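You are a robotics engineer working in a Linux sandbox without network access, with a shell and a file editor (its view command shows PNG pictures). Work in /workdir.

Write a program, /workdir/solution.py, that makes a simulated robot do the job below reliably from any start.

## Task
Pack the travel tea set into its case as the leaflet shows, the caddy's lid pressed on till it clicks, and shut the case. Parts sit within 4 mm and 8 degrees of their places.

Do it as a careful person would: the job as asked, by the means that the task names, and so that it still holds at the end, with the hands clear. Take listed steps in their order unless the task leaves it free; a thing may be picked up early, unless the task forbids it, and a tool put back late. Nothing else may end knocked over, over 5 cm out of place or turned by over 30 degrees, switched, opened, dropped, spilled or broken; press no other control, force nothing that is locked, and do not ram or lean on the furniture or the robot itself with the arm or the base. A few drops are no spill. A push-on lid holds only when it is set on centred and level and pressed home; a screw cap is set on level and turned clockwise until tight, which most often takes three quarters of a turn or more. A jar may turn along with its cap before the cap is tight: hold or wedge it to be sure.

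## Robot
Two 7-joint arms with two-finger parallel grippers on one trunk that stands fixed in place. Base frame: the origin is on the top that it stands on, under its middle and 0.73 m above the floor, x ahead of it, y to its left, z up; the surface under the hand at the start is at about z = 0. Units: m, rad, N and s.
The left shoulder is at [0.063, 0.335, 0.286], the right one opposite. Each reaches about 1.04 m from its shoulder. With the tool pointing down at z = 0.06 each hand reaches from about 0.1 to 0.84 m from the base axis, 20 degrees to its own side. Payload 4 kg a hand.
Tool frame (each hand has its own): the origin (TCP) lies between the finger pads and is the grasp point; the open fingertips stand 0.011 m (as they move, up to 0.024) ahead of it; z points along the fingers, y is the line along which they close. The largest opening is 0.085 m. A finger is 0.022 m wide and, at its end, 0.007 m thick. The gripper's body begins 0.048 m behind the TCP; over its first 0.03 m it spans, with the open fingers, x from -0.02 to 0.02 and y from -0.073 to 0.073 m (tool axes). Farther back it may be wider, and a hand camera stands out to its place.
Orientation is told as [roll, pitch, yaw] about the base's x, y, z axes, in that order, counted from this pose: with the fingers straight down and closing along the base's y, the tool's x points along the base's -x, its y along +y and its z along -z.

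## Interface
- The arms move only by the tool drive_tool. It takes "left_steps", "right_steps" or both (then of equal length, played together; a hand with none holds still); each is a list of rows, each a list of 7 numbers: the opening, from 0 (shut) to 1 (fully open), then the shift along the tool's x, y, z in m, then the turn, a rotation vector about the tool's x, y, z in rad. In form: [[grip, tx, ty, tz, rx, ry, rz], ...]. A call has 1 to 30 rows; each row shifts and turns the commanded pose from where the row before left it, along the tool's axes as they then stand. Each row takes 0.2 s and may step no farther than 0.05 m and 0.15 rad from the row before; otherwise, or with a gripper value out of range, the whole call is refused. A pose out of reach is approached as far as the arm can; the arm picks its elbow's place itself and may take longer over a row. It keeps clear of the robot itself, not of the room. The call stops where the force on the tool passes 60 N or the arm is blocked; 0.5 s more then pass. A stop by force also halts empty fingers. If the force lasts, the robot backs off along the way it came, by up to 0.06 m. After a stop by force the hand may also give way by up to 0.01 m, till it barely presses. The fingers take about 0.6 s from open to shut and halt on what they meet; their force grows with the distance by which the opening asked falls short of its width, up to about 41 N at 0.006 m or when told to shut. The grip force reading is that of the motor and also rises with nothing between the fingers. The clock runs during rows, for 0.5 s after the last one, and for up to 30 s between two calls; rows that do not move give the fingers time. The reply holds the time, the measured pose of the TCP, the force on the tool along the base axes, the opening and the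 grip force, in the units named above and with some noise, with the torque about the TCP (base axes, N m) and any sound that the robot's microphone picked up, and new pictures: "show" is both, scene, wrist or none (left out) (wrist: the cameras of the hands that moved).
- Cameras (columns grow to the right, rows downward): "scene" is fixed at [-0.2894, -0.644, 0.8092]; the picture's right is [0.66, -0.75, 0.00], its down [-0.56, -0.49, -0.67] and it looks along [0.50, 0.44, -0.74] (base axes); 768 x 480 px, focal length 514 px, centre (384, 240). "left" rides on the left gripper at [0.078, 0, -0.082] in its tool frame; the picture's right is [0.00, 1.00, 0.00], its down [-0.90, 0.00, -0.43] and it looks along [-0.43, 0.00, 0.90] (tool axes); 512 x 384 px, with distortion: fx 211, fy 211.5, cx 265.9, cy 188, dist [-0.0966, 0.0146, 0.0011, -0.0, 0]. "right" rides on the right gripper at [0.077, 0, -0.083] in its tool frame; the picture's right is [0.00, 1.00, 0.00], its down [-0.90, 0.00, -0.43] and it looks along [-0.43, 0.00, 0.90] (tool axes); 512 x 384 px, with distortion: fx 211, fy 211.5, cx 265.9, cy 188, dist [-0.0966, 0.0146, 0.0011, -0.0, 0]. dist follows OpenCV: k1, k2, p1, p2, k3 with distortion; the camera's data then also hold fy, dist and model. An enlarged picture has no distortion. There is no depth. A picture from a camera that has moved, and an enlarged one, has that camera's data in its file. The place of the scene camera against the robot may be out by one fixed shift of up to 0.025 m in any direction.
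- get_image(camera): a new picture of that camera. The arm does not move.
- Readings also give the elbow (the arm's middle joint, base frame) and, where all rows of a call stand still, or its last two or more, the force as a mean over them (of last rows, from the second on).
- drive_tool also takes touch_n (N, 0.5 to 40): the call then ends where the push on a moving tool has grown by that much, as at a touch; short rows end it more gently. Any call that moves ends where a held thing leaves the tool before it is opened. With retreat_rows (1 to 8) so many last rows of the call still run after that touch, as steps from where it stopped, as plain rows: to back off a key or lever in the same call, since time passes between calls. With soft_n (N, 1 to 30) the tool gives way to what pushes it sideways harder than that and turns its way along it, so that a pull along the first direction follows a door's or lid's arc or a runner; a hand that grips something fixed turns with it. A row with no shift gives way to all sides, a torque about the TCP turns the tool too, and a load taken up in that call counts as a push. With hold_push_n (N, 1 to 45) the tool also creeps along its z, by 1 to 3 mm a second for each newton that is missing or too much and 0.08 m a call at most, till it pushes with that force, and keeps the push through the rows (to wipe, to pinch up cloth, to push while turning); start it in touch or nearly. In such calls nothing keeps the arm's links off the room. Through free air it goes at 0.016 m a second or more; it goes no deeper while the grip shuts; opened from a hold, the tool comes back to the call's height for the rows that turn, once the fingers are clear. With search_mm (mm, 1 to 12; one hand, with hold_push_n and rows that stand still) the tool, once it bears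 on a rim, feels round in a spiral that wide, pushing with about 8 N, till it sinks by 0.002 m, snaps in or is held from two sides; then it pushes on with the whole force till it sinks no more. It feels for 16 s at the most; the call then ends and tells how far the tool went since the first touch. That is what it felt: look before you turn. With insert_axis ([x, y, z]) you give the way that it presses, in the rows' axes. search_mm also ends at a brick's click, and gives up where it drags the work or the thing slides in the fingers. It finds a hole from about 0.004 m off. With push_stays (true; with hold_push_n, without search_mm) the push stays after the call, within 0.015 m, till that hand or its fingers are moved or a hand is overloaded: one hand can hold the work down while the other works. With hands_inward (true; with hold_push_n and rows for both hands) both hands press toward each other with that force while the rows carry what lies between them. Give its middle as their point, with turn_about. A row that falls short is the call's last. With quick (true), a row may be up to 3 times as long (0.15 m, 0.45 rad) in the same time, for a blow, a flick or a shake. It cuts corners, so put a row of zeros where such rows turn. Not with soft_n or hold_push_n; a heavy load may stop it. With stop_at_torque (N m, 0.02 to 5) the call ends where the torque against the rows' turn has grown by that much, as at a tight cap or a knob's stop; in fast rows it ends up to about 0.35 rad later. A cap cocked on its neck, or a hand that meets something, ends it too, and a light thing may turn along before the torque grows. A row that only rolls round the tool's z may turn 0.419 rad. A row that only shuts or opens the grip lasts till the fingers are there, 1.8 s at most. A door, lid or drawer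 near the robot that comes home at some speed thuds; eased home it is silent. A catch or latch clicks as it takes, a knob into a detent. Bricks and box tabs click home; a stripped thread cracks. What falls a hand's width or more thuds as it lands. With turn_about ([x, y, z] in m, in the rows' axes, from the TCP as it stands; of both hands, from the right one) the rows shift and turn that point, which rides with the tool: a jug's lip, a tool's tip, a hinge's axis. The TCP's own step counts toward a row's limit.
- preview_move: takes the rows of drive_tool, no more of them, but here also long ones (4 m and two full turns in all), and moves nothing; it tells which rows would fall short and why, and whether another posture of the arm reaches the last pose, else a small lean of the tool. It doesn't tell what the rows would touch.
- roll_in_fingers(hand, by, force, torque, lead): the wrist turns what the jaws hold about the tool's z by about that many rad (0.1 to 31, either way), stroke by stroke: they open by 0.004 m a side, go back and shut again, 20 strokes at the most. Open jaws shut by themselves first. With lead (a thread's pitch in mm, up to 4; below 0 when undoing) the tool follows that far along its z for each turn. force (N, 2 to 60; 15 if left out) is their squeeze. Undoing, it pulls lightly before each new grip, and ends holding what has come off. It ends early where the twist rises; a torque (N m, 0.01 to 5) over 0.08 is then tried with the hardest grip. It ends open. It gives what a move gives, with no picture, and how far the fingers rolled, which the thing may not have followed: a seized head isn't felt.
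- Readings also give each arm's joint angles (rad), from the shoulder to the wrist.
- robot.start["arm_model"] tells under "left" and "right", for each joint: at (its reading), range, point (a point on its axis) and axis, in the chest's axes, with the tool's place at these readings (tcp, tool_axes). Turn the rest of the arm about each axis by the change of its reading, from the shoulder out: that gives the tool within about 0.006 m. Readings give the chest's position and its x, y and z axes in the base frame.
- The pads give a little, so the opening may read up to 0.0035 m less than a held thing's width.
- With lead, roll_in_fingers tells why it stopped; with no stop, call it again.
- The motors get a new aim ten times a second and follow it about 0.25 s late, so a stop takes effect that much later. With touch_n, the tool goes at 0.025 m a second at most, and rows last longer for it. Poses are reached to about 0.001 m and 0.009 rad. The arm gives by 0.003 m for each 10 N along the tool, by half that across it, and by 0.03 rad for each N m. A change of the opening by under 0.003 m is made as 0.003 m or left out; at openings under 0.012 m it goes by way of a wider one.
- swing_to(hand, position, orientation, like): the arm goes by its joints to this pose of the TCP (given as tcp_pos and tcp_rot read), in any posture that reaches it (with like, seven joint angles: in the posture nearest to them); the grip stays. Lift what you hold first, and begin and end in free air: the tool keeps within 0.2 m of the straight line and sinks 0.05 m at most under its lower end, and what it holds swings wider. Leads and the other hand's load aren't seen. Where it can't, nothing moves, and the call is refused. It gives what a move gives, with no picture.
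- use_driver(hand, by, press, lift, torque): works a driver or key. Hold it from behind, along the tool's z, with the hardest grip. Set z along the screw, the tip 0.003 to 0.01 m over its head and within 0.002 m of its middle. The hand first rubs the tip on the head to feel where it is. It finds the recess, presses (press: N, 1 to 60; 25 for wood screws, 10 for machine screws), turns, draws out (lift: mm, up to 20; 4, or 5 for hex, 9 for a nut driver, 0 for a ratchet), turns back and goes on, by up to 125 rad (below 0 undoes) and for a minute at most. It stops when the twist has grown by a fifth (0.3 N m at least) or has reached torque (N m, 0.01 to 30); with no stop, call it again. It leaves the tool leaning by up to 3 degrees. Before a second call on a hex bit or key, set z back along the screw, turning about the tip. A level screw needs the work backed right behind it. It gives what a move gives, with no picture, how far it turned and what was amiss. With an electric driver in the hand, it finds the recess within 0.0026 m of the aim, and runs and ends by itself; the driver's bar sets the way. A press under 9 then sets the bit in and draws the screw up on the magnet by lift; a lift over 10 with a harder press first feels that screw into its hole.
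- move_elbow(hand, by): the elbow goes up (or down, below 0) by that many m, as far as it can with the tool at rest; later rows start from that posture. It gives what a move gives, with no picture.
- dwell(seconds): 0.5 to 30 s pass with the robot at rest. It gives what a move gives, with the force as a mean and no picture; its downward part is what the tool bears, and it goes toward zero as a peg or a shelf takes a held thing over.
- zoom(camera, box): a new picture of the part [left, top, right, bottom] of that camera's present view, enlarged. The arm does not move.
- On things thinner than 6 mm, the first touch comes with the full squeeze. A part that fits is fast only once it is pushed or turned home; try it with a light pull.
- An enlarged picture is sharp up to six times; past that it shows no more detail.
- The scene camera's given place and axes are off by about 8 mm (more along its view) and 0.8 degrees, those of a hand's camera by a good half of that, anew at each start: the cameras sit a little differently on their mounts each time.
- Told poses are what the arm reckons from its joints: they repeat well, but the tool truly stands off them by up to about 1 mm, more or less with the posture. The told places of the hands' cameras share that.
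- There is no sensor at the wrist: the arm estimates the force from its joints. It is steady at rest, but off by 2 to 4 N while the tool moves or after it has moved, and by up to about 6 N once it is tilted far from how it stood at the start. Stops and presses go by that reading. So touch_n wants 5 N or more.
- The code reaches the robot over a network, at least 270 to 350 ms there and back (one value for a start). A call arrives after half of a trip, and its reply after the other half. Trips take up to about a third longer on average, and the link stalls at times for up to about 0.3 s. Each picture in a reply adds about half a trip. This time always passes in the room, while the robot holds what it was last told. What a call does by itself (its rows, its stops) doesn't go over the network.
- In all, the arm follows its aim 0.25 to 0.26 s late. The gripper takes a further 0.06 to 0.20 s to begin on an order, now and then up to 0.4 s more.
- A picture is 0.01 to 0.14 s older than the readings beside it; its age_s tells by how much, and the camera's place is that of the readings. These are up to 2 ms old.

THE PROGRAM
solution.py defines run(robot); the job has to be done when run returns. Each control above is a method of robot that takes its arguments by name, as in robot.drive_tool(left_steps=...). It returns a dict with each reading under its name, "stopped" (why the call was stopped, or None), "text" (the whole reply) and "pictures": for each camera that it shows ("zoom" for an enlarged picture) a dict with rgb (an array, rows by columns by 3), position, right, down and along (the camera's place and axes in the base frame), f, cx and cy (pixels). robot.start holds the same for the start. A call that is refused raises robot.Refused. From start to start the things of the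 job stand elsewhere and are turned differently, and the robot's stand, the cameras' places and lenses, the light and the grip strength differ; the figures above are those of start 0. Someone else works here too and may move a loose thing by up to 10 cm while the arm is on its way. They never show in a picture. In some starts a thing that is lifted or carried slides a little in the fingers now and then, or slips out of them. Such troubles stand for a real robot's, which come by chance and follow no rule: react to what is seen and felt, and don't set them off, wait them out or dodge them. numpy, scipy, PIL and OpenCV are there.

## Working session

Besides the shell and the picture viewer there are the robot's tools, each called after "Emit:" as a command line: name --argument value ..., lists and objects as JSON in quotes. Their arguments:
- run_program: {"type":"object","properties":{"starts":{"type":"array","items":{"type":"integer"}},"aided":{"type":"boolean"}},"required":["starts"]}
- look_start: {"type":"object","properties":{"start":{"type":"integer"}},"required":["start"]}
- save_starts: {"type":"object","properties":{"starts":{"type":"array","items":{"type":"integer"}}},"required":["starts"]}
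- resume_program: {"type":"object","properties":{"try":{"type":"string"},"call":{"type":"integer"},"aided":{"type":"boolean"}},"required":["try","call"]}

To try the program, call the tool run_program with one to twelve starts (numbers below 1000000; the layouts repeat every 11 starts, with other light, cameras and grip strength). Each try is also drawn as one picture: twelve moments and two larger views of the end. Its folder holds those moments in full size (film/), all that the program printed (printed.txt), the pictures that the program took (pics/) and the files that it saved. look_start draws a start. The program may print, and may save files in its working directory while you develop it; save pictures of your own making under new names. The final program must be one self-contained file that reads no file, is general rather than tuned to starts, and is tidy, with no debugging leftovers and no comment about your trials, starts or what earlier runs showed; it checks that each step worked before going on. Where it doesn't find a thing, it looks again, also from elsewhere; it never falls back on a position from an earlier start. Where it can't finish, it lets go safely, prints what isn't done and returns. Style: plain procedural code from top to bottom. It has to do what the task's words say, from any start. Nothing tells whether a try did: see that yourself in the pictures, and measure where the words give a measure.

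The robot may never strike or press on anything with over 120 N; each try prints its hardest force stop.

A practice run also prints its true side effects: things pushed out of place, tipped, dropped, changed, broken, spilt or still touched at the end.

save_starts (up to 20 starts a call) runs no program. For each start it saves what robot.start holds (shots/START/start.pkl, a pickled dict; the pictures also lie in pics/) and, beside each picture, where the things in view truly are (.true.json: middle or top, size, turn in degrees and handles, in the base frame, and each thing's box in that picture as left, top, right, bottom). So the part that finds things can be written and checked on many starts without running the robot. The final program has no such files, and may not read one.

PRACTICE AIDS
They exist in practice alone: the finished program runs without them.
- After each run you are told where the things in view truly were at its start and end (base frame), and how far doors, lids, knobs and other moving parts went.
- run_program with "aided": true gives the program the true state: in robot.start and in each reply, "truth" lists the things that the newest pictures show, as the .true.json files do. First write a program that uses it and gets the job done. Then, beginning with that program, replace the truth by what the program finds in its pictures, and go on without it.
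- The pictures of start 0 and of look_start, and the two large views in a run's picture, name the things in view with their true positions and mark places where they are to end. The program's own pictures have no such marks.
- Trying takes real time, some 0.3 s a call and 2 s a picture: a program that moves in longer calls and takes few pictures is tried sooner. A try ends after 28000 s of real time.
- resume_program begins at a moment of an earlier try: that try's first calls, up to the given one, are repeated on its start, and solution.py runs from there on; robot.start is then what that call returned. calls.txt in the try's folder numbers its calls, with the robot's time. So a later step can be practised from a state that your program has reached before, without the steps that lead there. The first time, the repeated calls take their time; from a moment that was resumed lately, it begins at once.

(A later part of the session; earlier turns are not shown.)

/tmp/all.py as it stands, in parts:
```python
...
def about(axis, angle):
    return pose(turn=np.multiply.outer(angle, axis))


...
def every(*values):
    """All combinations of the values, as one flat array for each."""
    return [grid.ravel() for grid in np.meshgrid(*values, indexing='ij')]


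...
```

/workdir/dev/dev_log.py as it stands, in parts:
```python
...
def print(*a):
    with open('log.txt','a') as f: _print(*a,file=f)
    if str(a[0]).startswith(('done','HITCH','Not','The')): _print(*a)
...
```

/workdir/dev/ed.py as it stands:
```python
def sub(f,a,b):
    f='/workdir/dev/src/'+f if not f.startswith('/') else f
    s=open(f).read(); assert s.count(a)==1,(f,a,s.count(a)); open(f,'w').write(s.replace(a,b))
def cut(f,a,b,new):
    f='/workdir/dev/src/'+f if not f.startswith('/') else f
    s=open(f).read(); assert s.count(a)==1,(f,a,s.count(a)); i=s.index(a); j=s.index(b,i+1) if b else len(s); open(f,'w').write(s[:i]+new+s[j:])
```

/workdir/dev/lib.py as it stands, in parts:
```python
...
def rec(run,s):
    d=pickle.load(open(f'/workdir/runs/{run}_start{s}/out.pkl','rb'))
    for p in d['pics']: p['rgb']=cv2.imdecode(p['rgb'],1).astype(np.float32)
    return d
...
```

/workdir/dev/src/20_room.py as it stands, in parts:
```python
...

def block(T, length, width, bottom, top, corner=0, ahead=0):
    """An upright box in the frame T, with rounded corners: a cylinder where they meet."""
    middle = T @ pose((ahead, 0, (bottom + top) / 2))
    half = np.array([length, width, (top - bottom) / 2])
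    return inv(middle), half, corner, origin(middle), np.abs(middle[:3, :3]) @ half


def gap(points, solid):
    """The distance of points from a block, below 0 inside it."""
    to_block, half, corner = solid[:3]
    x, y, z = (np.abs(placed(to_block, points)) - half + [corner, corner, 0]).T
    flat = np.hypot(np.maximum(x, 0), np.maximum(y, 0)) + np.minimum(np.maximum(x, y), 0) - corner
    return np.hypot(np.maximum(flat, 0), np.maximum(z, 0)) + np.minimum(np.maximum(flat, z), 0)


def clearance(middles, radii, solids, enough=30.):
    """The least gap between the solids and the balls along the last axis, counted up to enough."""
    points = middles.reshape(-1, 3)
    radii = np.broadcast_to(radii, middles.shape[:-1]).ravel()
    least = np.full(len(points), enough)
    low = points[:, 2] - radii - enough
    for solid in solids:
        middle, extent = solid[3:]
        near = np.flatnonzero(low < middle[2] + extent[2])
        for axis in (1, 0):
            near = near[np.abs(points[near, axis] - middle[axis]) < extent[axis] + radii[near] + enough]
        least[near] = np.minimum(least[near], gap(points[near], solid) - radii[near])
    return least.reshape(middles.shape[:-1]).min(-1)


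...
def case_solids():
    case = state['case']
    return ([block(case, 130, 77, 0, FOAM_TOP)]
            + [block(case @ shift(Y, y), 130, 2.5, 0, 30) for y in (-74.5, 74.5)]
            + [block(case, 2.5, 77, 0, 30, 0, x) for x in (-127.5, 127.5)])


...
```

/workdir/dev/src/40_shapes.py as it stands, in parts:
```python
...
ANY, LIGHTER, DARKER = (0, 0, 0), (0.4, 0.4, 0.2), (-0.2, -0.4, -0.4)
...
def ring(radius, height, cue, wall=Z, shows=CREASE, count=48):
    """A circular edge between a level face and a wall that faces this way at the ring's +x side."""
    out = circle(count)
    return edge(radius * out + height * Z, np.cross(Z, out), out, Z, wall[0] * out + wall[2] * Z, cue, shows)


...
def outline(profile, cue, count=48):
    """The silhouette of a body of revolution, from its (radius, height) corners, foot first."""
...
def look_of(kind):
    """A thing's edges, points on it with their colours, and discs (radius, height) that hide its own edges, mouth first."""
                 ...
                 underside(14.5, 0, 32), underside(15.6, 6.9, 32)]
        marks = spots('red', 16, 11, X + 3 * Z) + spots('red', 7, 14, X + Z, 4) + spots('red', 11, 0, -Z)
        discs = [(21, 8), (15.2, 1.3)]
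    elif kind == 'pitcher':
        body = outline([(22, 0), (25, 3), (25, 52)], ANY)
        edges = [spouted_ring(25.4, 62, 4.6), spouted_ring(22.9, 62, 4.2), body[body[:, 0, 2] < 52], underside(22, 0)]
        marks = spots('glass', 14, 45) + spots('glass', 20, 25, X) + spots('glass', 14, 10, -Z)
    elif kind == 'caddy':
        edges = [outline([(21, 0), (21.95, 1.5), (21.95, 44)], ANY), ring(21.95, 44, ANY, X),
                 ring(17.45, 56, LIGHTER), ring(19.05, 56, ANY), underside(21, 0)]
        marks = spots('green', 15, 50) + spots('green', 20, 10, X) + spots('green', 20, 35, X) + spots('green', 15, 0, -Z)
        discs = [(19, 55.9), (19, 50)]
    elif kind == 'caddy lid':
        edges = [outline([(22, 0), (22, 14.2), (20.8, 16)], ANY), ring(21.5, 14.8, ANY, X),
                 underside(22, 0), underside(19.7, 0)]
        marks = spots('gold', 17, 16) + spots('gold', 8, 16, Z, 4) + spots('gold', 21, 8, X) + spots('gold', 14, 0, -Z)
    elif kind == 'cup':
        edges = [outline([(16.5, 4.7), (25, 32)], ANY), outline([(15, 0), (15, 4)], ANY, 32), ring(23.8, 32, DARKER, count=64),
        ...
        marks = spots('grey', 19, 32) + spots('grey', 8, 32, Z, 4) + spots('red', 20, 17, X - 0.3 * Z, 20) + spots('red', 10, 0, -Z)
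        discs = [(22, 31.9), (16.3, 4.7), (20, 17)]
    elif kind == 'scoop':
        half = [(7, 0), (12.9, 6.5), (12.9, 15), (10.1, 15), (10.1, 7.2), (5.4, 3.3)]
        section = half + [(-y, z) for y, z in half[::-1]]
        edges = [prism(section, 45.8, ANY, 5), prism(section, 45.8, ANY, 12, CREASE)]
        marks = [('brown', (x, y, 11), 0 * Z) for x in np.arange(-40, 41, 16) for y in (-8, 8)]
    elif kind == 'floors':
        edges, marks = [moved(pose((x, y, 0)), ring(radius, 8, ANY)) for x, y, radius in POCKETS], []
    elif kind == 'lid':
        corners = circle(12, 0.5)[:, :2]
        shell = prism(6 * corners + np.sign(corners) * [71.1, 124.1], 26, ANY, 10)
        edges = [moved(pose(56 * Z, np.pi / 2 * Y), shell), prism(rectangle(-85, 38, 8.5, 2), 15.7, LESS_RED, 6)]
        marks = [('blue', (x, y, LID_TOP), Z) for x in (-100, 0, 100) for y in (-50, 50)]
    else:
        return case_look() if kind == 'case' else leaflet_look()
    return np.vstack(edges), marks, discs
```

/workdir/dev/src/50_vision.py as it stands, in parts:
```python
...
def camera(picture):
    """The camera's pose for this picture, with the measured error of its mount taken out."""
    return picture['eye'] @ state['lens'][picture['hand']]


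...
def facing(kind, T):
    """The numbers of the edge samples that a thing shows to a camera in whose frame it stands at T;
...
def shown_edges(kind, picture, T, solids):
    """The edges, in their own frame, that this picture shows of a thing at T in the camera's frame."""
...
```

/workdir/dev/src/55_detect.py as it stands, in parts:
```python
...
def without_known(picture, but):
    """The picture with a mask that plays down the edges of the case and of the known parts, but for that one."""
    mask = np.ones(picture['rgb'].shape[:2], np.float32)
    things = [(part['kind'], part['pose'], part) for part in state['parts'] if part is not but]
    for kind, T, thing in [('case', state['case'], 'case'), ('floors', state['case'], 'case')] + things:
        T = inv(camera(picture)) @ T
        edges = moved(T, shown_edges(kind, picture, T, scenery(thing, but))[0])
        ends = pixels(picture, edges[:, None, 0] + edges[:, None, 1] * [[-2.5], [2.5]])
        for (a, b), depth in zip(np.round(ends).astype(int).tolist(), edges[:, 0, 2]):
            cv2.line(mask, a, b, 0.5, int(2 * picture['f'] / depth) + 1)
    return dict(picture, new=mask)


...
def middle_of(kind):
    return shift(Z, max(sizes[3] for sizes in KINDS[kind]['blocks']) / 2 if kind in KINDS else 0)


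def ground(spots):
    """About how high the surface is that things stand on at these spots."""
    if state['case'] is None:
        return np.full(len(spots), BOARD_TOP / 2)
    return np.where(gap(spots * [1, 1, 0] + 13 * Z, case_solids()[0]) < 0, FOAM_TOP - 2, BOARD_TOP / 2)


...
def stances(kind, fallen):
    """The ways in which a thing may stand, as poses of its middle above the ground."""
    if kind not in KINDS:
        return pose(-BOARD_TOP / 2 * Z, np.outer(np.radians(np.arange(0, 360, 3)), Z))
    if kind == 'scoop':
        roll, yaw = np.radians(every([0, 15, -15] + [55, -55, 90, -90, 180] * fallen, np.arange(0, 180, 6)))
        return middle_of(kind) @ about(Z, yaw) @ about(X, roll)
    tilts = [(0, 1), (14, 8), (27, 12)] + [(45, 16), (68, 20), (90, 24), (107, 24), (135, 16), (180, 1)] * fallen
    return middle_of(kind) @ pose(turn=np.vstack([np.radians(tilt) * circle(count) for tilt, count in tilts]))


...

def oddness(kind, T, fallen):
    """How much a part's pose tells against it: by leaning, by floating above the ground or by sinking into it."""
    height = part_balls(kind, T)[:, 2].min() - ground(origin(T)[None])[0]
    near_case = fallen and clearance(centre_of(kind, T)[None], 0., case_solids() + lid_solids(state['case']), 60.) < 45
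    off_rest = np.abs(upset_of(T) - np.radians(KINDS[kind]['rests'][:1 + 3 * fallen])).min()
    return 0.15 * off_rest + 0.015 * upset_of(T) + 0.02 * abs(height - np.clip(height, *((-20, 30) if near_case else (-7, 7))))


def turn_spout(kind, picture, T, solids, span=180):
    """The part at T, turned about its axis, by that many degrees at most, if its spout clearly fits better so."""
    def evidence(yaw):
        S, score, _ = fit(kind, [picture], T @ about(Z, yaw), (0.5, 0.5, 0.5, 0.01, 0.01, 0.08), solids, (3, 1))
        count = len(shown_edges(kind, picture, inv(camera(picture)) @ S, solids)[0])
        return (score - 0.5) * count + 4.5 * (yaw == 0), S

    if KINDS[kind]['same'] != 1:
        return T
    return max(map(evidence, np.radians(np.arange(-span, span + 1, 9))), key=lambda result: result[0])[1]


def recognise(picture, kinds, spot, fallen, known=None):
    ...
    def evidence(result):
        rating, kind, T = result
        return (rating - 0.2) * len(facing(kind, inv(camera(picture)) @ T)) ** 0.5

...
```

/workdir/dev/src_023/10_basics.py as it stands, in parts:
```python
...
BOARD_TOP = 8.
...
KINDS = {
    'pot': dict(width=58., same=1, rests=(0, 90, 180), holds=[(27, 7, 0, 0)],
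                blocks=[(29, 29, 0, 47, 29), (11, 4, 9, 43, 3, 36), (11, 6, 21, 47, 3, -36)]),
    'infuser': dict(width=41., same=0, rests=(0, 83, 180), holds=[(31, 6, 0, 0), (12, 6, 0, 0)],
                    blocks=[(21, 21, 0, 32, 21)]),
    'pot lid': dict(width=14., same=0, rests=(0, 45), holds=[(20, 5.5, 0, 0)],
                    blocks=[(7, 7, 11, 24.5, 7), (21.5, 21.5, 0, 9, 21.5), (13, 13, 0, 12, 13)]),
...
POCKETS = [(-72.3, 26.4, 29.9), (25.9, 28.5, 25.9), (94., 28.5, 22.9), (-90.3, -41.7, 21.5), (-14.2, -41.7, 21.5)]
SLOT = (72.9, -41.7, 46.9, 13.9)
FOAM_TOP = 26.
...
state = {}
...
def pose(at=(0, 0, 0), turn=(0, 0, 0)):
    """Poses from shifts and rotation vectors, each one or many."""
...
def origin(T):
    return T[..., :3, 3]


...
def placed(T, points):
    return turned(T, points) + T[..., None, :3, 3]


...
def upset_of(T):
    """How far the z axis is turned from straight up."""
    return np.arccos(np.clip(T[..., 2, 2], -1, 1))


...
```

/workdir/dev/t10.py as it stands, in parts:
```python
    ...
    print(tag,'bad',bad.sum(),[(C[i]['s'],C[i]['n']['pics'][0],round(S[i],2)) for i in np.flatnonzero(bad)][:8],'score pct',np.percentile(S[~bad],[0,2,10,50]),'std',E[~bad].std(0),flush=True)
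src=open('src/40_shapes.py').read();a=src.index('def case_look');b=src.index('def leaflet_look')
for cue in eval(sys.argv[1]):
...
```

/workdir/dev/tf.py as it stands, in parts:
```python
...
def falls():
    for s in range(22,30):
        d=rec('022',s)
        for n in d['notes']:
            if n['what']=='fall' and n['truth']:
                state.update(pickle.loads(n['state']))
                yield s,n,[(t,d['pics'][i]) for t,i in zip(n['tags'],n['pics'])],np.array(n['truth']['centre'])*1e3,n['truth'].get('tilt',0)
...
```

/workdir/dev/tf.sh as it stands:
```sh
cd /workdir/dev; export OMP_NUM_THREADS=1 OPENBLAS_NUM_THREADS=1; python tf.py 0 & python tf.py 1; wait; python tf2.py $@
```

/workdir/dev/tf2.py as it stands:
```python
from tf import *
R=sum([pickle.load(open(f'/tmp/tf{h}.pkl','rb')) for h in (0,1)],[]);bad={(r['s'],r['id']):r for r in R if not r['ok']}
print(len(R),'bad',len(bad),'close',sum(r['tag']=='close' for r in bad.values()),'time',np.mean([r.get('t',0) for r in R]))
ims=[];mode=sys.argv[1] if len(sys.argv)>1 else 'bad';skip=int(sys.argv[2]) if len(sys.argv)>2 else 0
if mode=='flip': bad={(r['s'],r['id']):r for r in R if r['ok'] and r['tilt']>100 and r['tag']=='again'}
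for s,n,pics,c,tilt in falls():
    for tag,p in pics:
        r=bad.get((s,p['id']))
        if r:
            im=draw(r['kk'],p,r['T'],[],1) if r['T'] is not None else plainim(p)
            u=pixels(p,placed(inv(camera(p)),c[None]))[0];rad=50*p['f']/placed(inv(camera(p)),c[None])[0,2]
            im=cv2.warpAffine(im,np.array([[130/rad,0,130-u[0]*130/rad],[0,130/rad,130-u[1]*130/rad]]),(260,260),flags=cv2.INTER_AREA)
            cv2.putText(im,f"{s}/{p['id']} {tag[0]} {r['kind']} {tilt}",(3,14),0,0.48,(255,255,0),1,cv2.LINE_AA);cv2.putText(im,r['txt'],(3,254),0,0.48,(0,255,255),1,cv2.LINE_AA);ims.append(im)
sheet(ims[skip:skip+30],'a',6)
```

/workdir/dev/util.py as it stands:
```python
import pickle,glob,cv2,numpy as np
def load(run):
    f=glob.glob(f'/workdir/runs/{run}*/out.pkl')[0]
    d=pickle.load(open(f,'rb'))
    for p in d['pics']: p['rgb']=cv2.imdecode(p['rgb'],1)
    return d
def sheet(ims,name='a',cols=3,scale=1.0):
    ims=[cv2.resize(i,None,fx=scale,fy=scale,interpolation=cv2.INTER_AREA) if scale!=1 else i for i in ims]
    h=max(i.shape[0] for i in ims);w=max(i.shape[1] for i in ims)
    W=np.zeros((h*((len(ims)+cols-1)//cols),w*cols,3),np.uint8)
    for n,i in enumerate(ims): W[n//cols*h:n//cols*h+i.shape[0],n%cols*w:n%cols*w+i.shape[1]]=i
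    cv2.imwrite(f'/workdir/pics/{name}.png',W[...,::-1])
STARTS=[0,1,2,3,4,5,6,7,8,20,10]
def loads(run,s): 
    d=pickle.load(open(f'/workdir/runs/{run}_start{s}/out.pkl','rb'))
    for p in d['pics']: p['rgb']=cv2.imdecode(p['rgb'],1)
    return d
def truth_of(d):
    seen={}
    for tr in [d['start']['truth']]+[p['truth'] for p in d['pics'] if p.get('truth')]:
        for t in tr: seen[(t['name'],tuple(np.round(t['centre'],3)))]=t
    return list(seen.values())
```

View /workdir/pics/a.png

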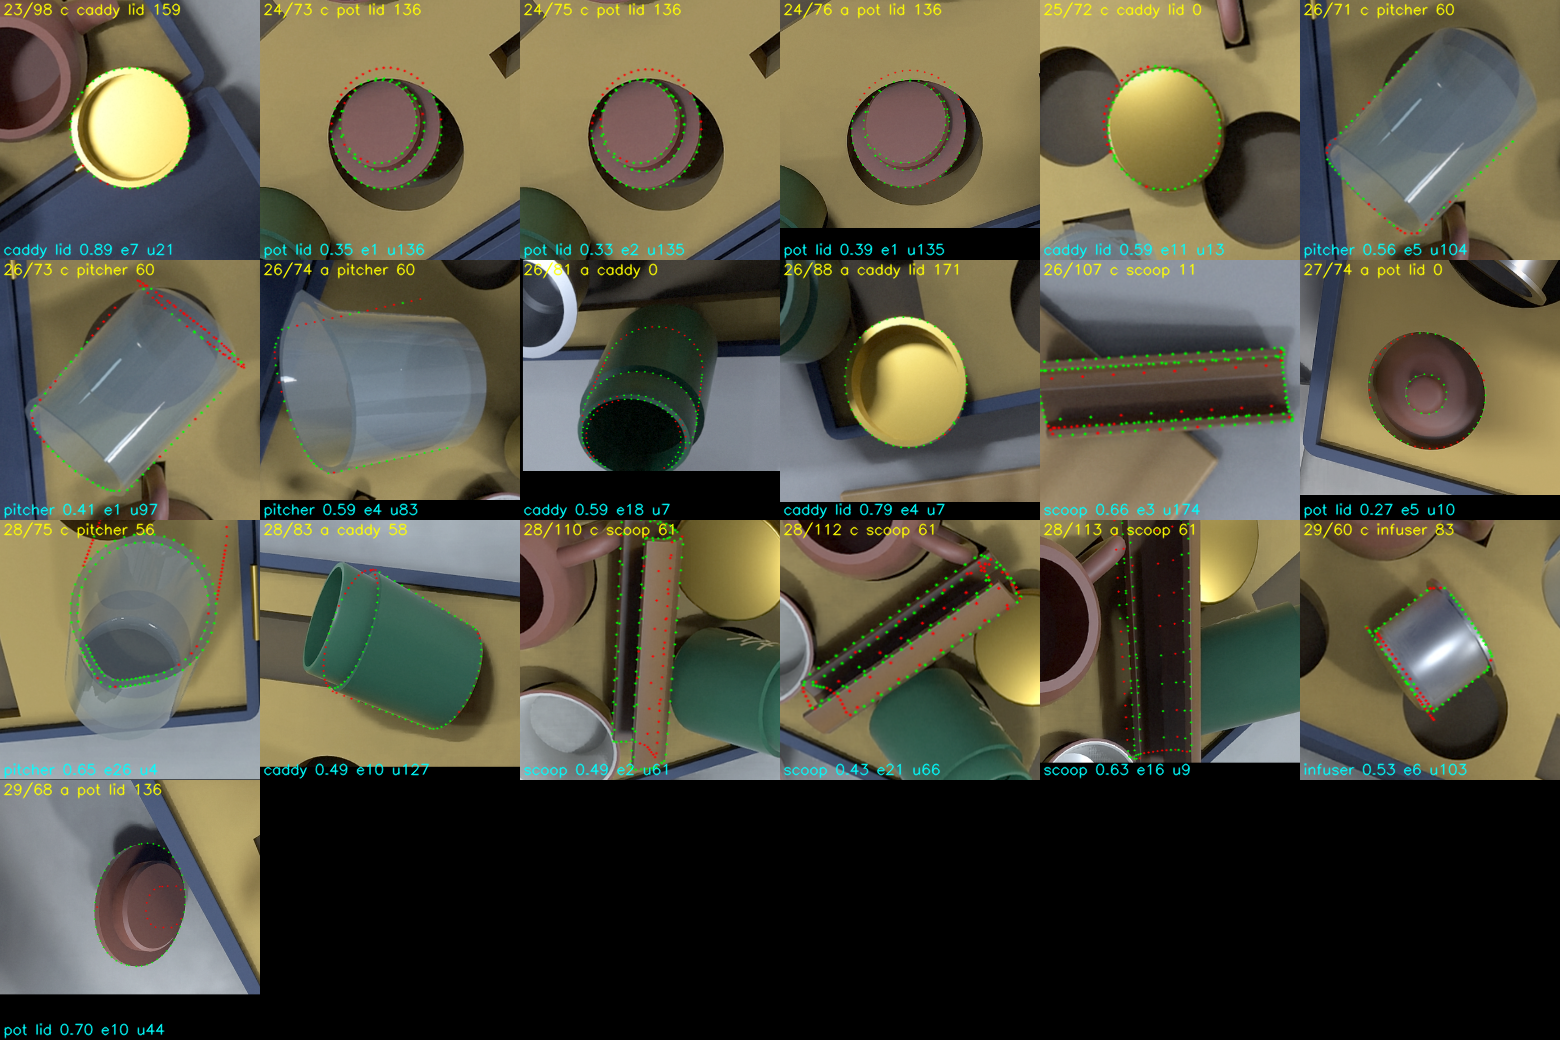

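```bash
cd /workdir/dev; python - <<'E'
from ed import *
sub('20_room.py','''def block(T, length, width, bottom, top, corner=0, ahead=0):
    """An upright box in the frame T, with rounded corners: a cylinder where they meet."""''','''def block(T, length, width, bottom, top, corner=0, ahead=0, holes=()):
    """An upright box in the frame T, with rounded corners: a cylinder where they meet. Its holes are blocks too."""''')
sub('20_room.py',"return inv(middle), half, corner, origin(middle), np.abs(middle[:3, :3]) @ half","return inv(middle), half, corner, holes, origin(middle), np.abs(middle[:3, :3]) @ half")
sub('20_room.py',"    to_block, half, corner = solid[:3]\n","    to_block, half, corner, holes = solid[:4]\n")
sub('20_room.py','''    return np.hypot(np.maximum(flat, 0), np.maximum(z, 0)) + np.minimum(np.maximum(flat, z), 0)
''','''    gaps = np.hypot(np.maximum(flat, 0), np.maximum(z, 0)) + np.minimum(np.maximum(flat, z), 0)
    for hole in holes:
        gaps[gaps < 0] = np.maximum(gaps[gaps < 0], -gap(points[gaps < 0], hole))
    return gaps
''')
sub('20_room.py',"middle, extent = solid[3:]","middle, extent = solid[4:]")
sub('20_room.py','''    return ([block(case, 130, 77, 0, FOAM_TOP)]
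''','''    pockets = [block(case @ pose((x, y, 0)), radius, radius, 8, 90, radius) for x, y, radius in POCKETS]
    pockets += [block(case @ pose((*SLOT[:2], 0)), *SLOT[2:], 20, 90), block(case @ pose((-36, 26.4, 0)), 12, 4.5, 16, 90)]
    return ([block(case, 130, 77, 0, FOAM_TOP, holes=pockets)]
''')
sub('55_detect.py',"gap(spots * [1, 1, 0] + 13 * Z, case_solids()[0]) < 0","gap(spots * [1, 1, 0] + 4 * Z, case_solids()[0]) < 0")
sub('55_detect.py',"('floors', state['case'], 'case')","('floors', state['case'], None)")
sub('40_shapes.py',"ring(radius, 8, ANY)) for x, y, radius in POCKETS], []","ring(radius - 0.3, 8.3, ANY)) for x, y, radius in POCKETS], []")
cut('55_detect.py','def oddness(','def turn_spout','''def oddness(kind, T, solids):
    """How much a part's pose tells against it: by leaning, by floating free or by sinking into something."""
    points = placed(T, look_of(kind)[0][::3, 0])
    over_table, over_things = points[:, 2].min(), clearance(points, 0., solids)
    sunk, afloat = max(-over_table - 2, -over_things - 3, 0), max(min(over_table - BOARD_TOP, over_things) - 3, 0)
    off_rest = np.abs(upset_of(T) - np.radians(KINDS[kind]['rests'])).min()
    return (0.15 if over_things > 8 else 0.05) * off_rest + 0.015 * upset_of(T) + 0.02 * (sunk + afloat)


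''')
sub('55_detect.py',"oddness(kind, T, fallen)","oddness(kind, T, solids)")
sub('55_detect.py',"return (rating - 0.2) * len(facing(kind, inv(camera(picture)) @ T)) ** 0.5","return (rating - 0.25) * len(shown_edges(kind, picture, inv(camera(picture)) @ T, solids)[0]) ** 0.8")
sub('10_basics.py',"rests=(0, 45), holds=[(20","rests=(0, 45, 136), holds=[(20")
E
grep -n "case_solids()" src/*.py; time bash tf.sh
```

```text
src/20_room.py:146:def case_solids():
src/20_room.py:184:        solids += ([] if 'case' in but else case_solids()) + ([] if 'lid' in but else lid_solids(state['case']))
src/55_detect.py:66:    return np.where(gap(spots * [1, 1, 0] + 4 * Z, case_solids()[0]) < 0, FOAM_TOP - 2, BOARD_TOP / 2)
src/70_survey.py:195:                or not fallen and clearance(spot[None], 0., case_solids()) < 14
189 bad 19 close 11 time 0.9777795826947248Traceback (most recent call last):
  File "/workdir/dev/tf.py", line 21, in <module>
    t0=time.time();r=recognise(p,[k],c+[3,-4,0],True)
                     ~~~~~~~~~^^^^^^^^^^^^^^^^^^^^^^^
  File "/tmp/all.py", line 1113, in recognise
    picture = without_known(picture, known) if fallen else picture
              ~~~~~~~~~~~~~^^^^^^^^^^^^^^^^
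  File "/tmp/all.py", line 964, in without_known
    edges = moved(T, shown_edges(kind, picture, T, scenery(thing, but))[0])
                     ~~~~~~~~~~~^^^^^^^^^^^^^^^^^^^^^^^^^^^^^^^^^^^^^^^
  File "/tmp/all.py", line 885, in shown_edges
    edges = edges[in_sight(origin(camera(picture)), points, solids + picture['fingers'])]
                  ~~~~~~~~^^^^^^^^^^^^^^^^^^^^^^^^^^^^^^^^^^^^^^^^^^^^^^^^^^^^^^^^^^^^^^
  File "/tmp/all.py", line 824, in in_sight
    return clearance(points[:, None] + unit(ways)[:, None] * steps[:, None], 0., solids, 1.) > 0.2
           ~~~~~~~~~^^^^^^^^^^^^^^^^^^^^^^^^^^^^^^^^^^^^^^^^^^^^^^^^^^^^^^^^^^^^^^^^^^^^^^^^
  File "/tmp/all.py", line 275, in clearance
    middle, extent = solid[4:]
    ^^^^^^^^^^^^^^
ValueError: not enough values to unpack (expected 2, got 1)
Traceback (most recent call last):
  File "/workdir/dev/tf.py", line 21, in <module>
    t0=time.time();r=recognise(p,[k],c+[3,-4,0],True)
                     ~~~~~~~~~^^^^^^^^^^^^^^^^^^^^^^^
  File "/tmp/all.py", line 1113, in recognise
    picture = without_known(picture, known) if fallen else picture
              ~~~~~~~~~~~~~^^^^^^^^^^^^^^^^
  File "/tmp/all.py", line 964, in without_known
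    edges = moved(T, shown_edges(kind, picture, T, scenery(thing, but))[0])
                     ~~~~~~~~~~~^^^^^^^^^^^^^^^^^^^^^^^^^^^^^^^^^^^^^^^
  File "/tmp/all.py", line 885, in shown_edges
    edges = edges[in_sight(origin(camera(picture)), points, solids + picture['fingers'])]
                  ~~~~~~~~^^^^^^^^^^^^^^^^^^^^^^^^^^^^^^^^^^^^^^^^^^^^^^^^^^^^^^^^^^^^^^
  File "/tmp/all.py", line 824, in in_sight
    return clearance(points[:, None] + unit(ways)[:, None] * steps[:, None], 0., solids, 1.) > 0.2
           ~~~~~~~~~^^^^^^^^^^^^^^^^^^^^^^^^^^^^^^^^^^^^^^^^^^^^^^^^^^^^^^^^^^^^^^^^^^^^^^^^
  File "/tmp/all.py", line 275, in clearance
    middle, extent = solid[4:]
    ^^^^^^^^^^^^^^
ValueError: not enough values to unpack (expected 2, got 1)
Traceback (most recent call last):
  File "/workdir/dev/tf2.py", line 10, in <module>
    im=draw(r['kk'],p,r['T'],[],1) if r['T'] is not None else plainim(p)
       ~~~~^^^^^^^^^^^^^^^^^^^^^^^
  File "/workdir/dev/lib.py", line 27, in draw
    C=inv(camera(p))@T;e,_=shown_edges(kind,p,C,solids)
                           ~~~~~~~~~~~^^^^^^^^^^^^^^^^^
  File "/tmp/all.py", line 885, in shown_edges
    edges = edges[in_sight(origin(camera(picture)), points, solids + picture['fingers'])]
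                  ~~~~~~~~^^^^^^^^^^^^^^^^^^^^^^^^^^^^^^^^^^^^^^^^^^^^^^^^^^^^^^^^^^^^^^
  File "/tmp/all.py", line 824, in in_sight
    return clearance(points[:, None] + unit(ways)[:, None] * steps[:, None], 0., solids, 1.) > 0.2
           ~~~~~~~~~^^^^^^^^^^^^^^^^^^^^^^^^^^^^^^^^^^^^^^^^^^^^^^^^^^^^^^^^^^^^^^^^^^^^^^^^
  File "/tmp/all.py", line 275, in clearance
    middle, extent = solid[4:]
    ^^^^^^^^^^^^^^
ValueError: not enough values to unpack (expected 2, got 1)

real	0m2.023s
user	0m2.244s
sys	0m0.547s
```

View /workdir/pics/a.png

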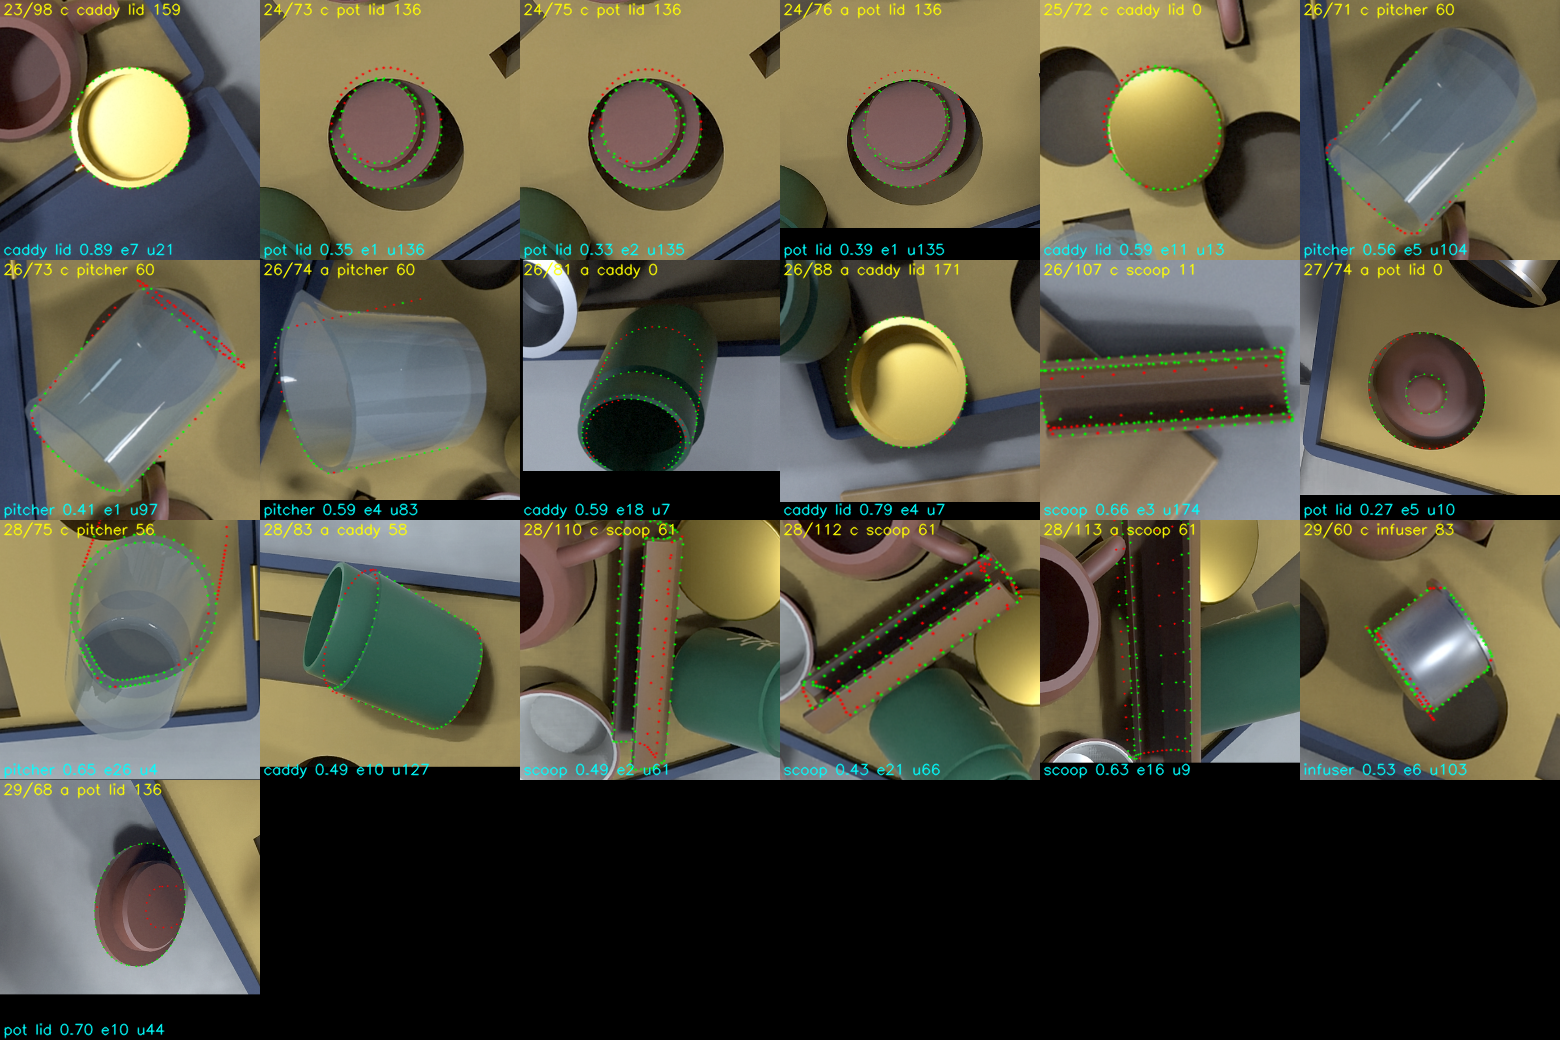

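```bash
cd /workdir/dev; sed -i "s/for p in d\['pics'\]: p\['rgb'\]=cv2.imdecode(p\['rgb'\],1).astype(np.float32)/for p in d['pics']: p['rgb']=cv2.imdecode(p['rgb'],1).astype(np.float32);p['fingers']=finger_solids(p['tool'],p['opening'])/" lib.py; time bash tf.sh 2>&1 | tail -5
```

```text
189 bad 10 close 5 time 0.9668151171749861
real	1m41.112s
user	3m10.966s
sys	0m1.425s
```

View /workdir/pics/a.png

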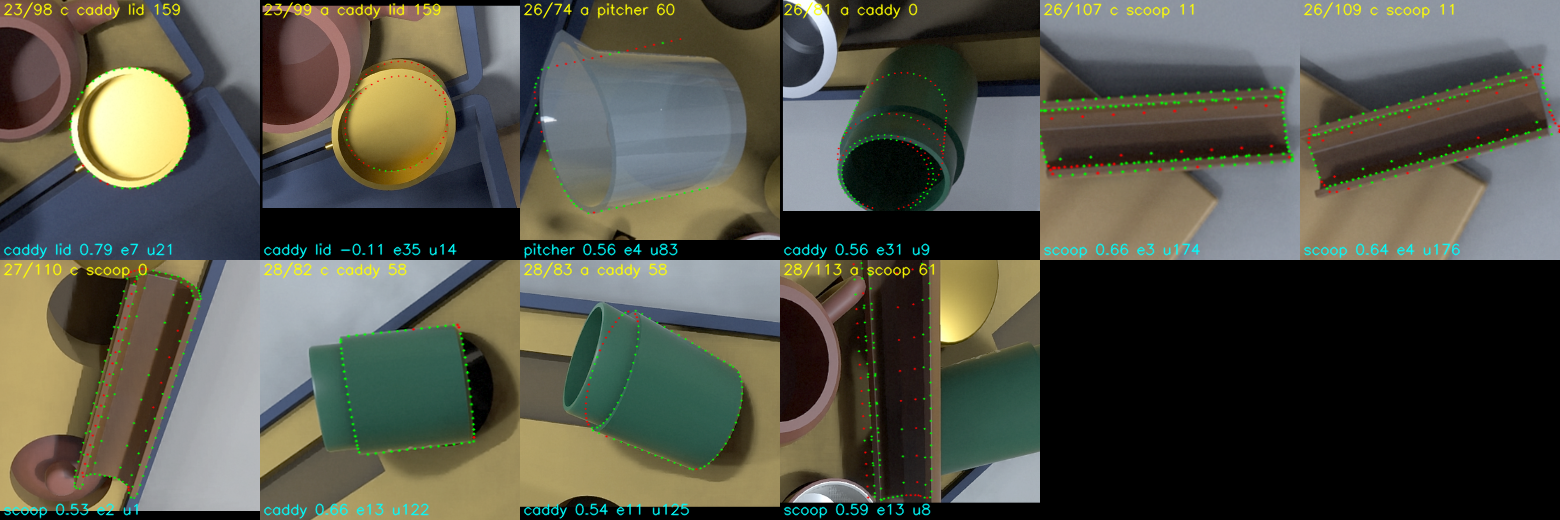

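```bash
cd /workdir/dev; python - <<'E'
from ed import *
sub('40_shapes.py','''        edges = [outline([(21, 0), (21.95, 1.5), (21.95, 44)], ANY), ring(21.95, 44, ANY, X),
''','''        neck = outline([(19.05, 44), (19.05, 56)], ANY)
        edges = [outline([(21, 0), (21.95, 1.5), (21.95, 44)], ANY), ring(21.95, 44, ANY, X), neck[neck[:, 0, 2] > 47],
''')
sub('55_detect.py','''        roll, yaw = np.radians(every([0, 15, -15] + [55, -55, 90, -90, 180] * fallen, np.arange(0, 180, 6)))
        return middle_of(kind) @ about(Z, yaw) @ about(X, roll)
''','''        roll, yaw = np.radians(every([0, 15, -15] + [55, -55, 90, -90, 180] * fallen, np.arange(0, 180, 6)))
        return middle_of(kind) @ about(Z, yaw) @ about(X, roll)
''')
E
python - <<'E'
from tf import *
R={}
for s,n,pics,c,tilt in falls():
    l=origin(inv(state['case'])@pose(c));R.setdefault(n['kind'],[]).append('%d%s'%(tilt,'c' if abs(l[0])<135 and -80<l[1]<110 else ''))
for k,v in R.items(): print(k,v)
E
cat tfall.py; cat dev_fall.py | head -40
```

```text
pot lid ['0', '0', '136c', '0c', '0c', '0', '136']
infuser ['0', '83', '180', '0c', '0c', '0', '83c']
caddy ['92c', '0c', '0c', '58c']
caddy lid ['0', '159c', '0c', '0c', '171c', '0c', '0c', '0']
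cup ['14c', '0c', '69c', '0', '1c', '0', '0', '0c', '75c', '0c', '0', '180', '0', '0c', '55c', '0', '18c', '0', '91c', '0', '0', '0', '0', '0c', '180']
scoop ['0', '0', '0', '11', '0c', '61c', '0']
pitcher ['0c', '15c', '60c', '56c']
pot ['180', '39c']
# offline: can a part that lies anywhere be taken?
from lib import *
import lib
L=json.load(open('layouts.json'));rng=np.random.default_rng(int(sys.argv[1]));R={}
for it in range(int(sys.argv[2])):
    k=rng.choice(list(L));load_truth(L[k]['things']);state['hitches']=0
    n=int(rng.choice([0,1,3,4,6,7,8,9]));kind=STEPS[n][0]
    for i in range(n):
        p=[p for p in state['parts'] if p['kind']==STEPS[i][0] and not p['packed']][0];p.update(pose=state['case']@pose(STEPS[i][1]),packed=True);state['packed'][i]=p
    p=[p for p in state['parts'] if p['kind']==kind and not p['packed']][0];seat,depth=seat_of(n);home=origin(p['pose'])
    tilt=rng.choice(KINDS[kind]['rests'],p=[.3,.55,.15])
    while True:
        s=home+(origin(seat)-home)*rng.uniform()+rng.normal(0,50,3);s[2]=0
        s[2]=26 if ground(s[None])[0]>8 else 0
        R0=about(Z,rng.uniform(0,7))@about(Y,np.radians(tilt))@about(Z,rng.uniform(0,7) if kind!='pot' else np.pi/2+rng.uniform(-.5,.5))
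        T=pose(s)@shift(Z,-placed(R0,look_of(kind)[0][:,0])[:,2].min(initial=0))@R0
        pts=placed(T,look_of(kind)[0][::3,0])
        if clearance(pts,0.,scenery(p))>-0.1: break
    p['pose']=T;t0=time.time();w=best_holds(p,seat,depth);w2=best_holds(p,None,0)
    r='direct' if w and w[0][0]<14 else 'relay' if w2 else 'NONE';R.setdefault((tilt>0)+(tilt>170)*1+0,[]).append(r)
    if r=='NONE':
        g={nm:round(float(clearance(pts,0.,so,99.))) for nm,so in dict(leaf=leaflet_solids(),lid=lid_solids(state['case']),case=case_solids(),stand=stand_solids(),parts=[x for q in state['parts'] if q is not p for x in part_solids(q['kind'],q['pose'])]).items()}
        print(k,n,kind,tilt,s.round(),{a:b for a,b in g.items() if b<40},'%.1fs'%(time.time()-t0))
for k,v in R.items(): print(k,{x:v.count(x) for x in set(v)})
# ---- dev: drops parts and photographs them
def work(robot):
    while not (state['calibrated']==set(SIDE) and not missing()):
        try: next_move()
        except RuntimeError as e: print('HITCH',e)
    r=np.random.default_rng(int(abs(state['case'][0,3])*1000)); RN={k:n for n,(k,h) in NAMES.items()}
    keep=set(r.choice([0,1,2,3,4,6,7],3,replace=False).tolist())|({0} if r.uniform()<.5 else set())
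    order=sorted(range(11),key=lambda n:n not in keep)
    for n in order:
      try:
        kind=STEPS[n][0];host=STEPS[n][3]
        if n in keep and (host is None or host in state['packed']):
            for _ in range(4):
                if n not in state['packed']: deliver(n) if state['load'] else fetch(n)
            if not state['load']: continue
        for _ in range(3):
            if state['load']: break
            ways=sorted([(*w,p) for p in state['parts'] if p['kind']==kind and not p['packed'] and not p.get('junk') for w in best_holds(p,None,0)[:3]],key=lambda w:w[0])
            _,hand,hold,part=ways[0];take_hand(hand);set_grip(wide_opening(kind))
            if travel(backed_off(part['pose']@hold)) and look_again(part): grasp(part,hold)
        hand=state['hand'];home=origin(aim());over=r.uniform()<0.35
        for _ in range(300):
            s=origin(state['case']@pose(r.uniform(-1,1,3)*[120,70,0])) if over else home+(origin(state['case'])-home)*r.uniform()+r.normal(0,40,3)
            s[2]=r.uniform(85,150)
            T=pose(s)@about(Z,r.uniform(0,7))@about(Y,r.uniform(-1,1))@about(X,r.uniform(-.4,.4))@FINGERS_DOWN
            g,sl=room(hand,T,tool_balls(),solids_for(hand))
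            if g>12 and sl>.3 and travel(T): break
        state['load']=None;set_grip(85);call('dwell',seconds=1.5);spot=origin(aim())*[1,1,0]+20*Z
        glide(backed_off(aim(),40))
        known=[centre_of(p['kind'],p['pose']) for p in state['parts']]
        def truth():
            ts=[t for t in state['now']['truth'] if t['name']==RN[kind] and min(norm(np.array(t['centre'])*1e3-k) for k in known)>12]
            return min(ts,key=lambda t:norm(np.array(t['centre'])*1e3-spot)) if ts else None
        call('get_image',camera='scene');t=truth();ids=[]
        for span in ((330,500),(330,500),(150,200)):
            c=spot if t is None else np.array(t['centre'])*1e3
            tools=viewpoints(hand,c,*span)[:80];ok=in_view(hand,tools,c[None]+8*Z,scenery())[:,0]&(unit(origin(eye_at(hand,tools))-c)[:,2]>0.7)
            tools=tools[ok]
            if len(tools) and travel(tools[np.argmin(detour(hand,tools)*0.3+r.uniform(0,1,len(tools)))]):
                if span[0]>300:
```

```bash
cd /workdir/dev; grep -n "'width'\|wide_opening\|loose_opening\|holds(\|'rests'" src/*.py
```

```text
src/30_plan.py:95:def holds(kind):
src/30_plan.py:101:    touch = np.c_[-5 * np.clip(1.15 * np.sin(2 * lean), -1, 1), 0 * lean, fingertip(shape['width']) - bite]
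src/30_plan.py:107:    for opening, solids in ((wide_opening(kind), own), (shape['width'], own[1:])):
src/30_plan.py:113:def wide_opening(kind):
src/30_plan.py:114:    return KINDS[kind]['width'] + 16
src/30_plan.py:117:def loose_opening(kind):
src/30_plan.py:118:    return KINDS[kind]['width'] + 8
src/30_plan.py:133:    wide, shut = gripper_balls(wide_opening(kind)), gripper_balls(KINDS[kind]['width'])
src/30_plan.py:143:    loose, solids = gripper_balls(loose_opening(part['kind'])), solids_for(hand, part)
src/30_plan.py:168:def best_holds(part, seat, depth):
src/30_plan.py:171:    tools, own_cost = holds(part['kind'])
src/55_detect.py:163:    off_rest = np.abs(upset_of(T) - np.radians(KINDS[kind]['rests'])).min()
src/80_pack.py:35:    pads = tool @ shift(Z, fingertip(KINDS[kind]['width']) - 6)
src/80_pack.py:102:    width = KINDS[kind]['width']
src/80_pack.py:107:        set_grip(wide_opening(kind))
src/80_pack.py:128:    ways = [(*way, part) for part in loose for way in best_holds(part, seat, depth)]
src/80_pack.py:130:        ways += [(cost + 12, *way, part) for part in loose for cost, *way in best_holds(part, None, 0)]
src/80_pack.py:135:        set_grip(wide_opening(kind))
src/80_pack.py:166:    set_grip(loose_opening(kind))
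src/80_pack.py:194:        balls = gripper_balls(KINDS[load['kind']]['width'])
src/80_pack.py:327:            ways = best_holds(dict(load, pose=places[k]), seat, depth)
src/80_pack.py:344:    for tilt in np.radians(KINDS[load['kind']]['rests']):
```

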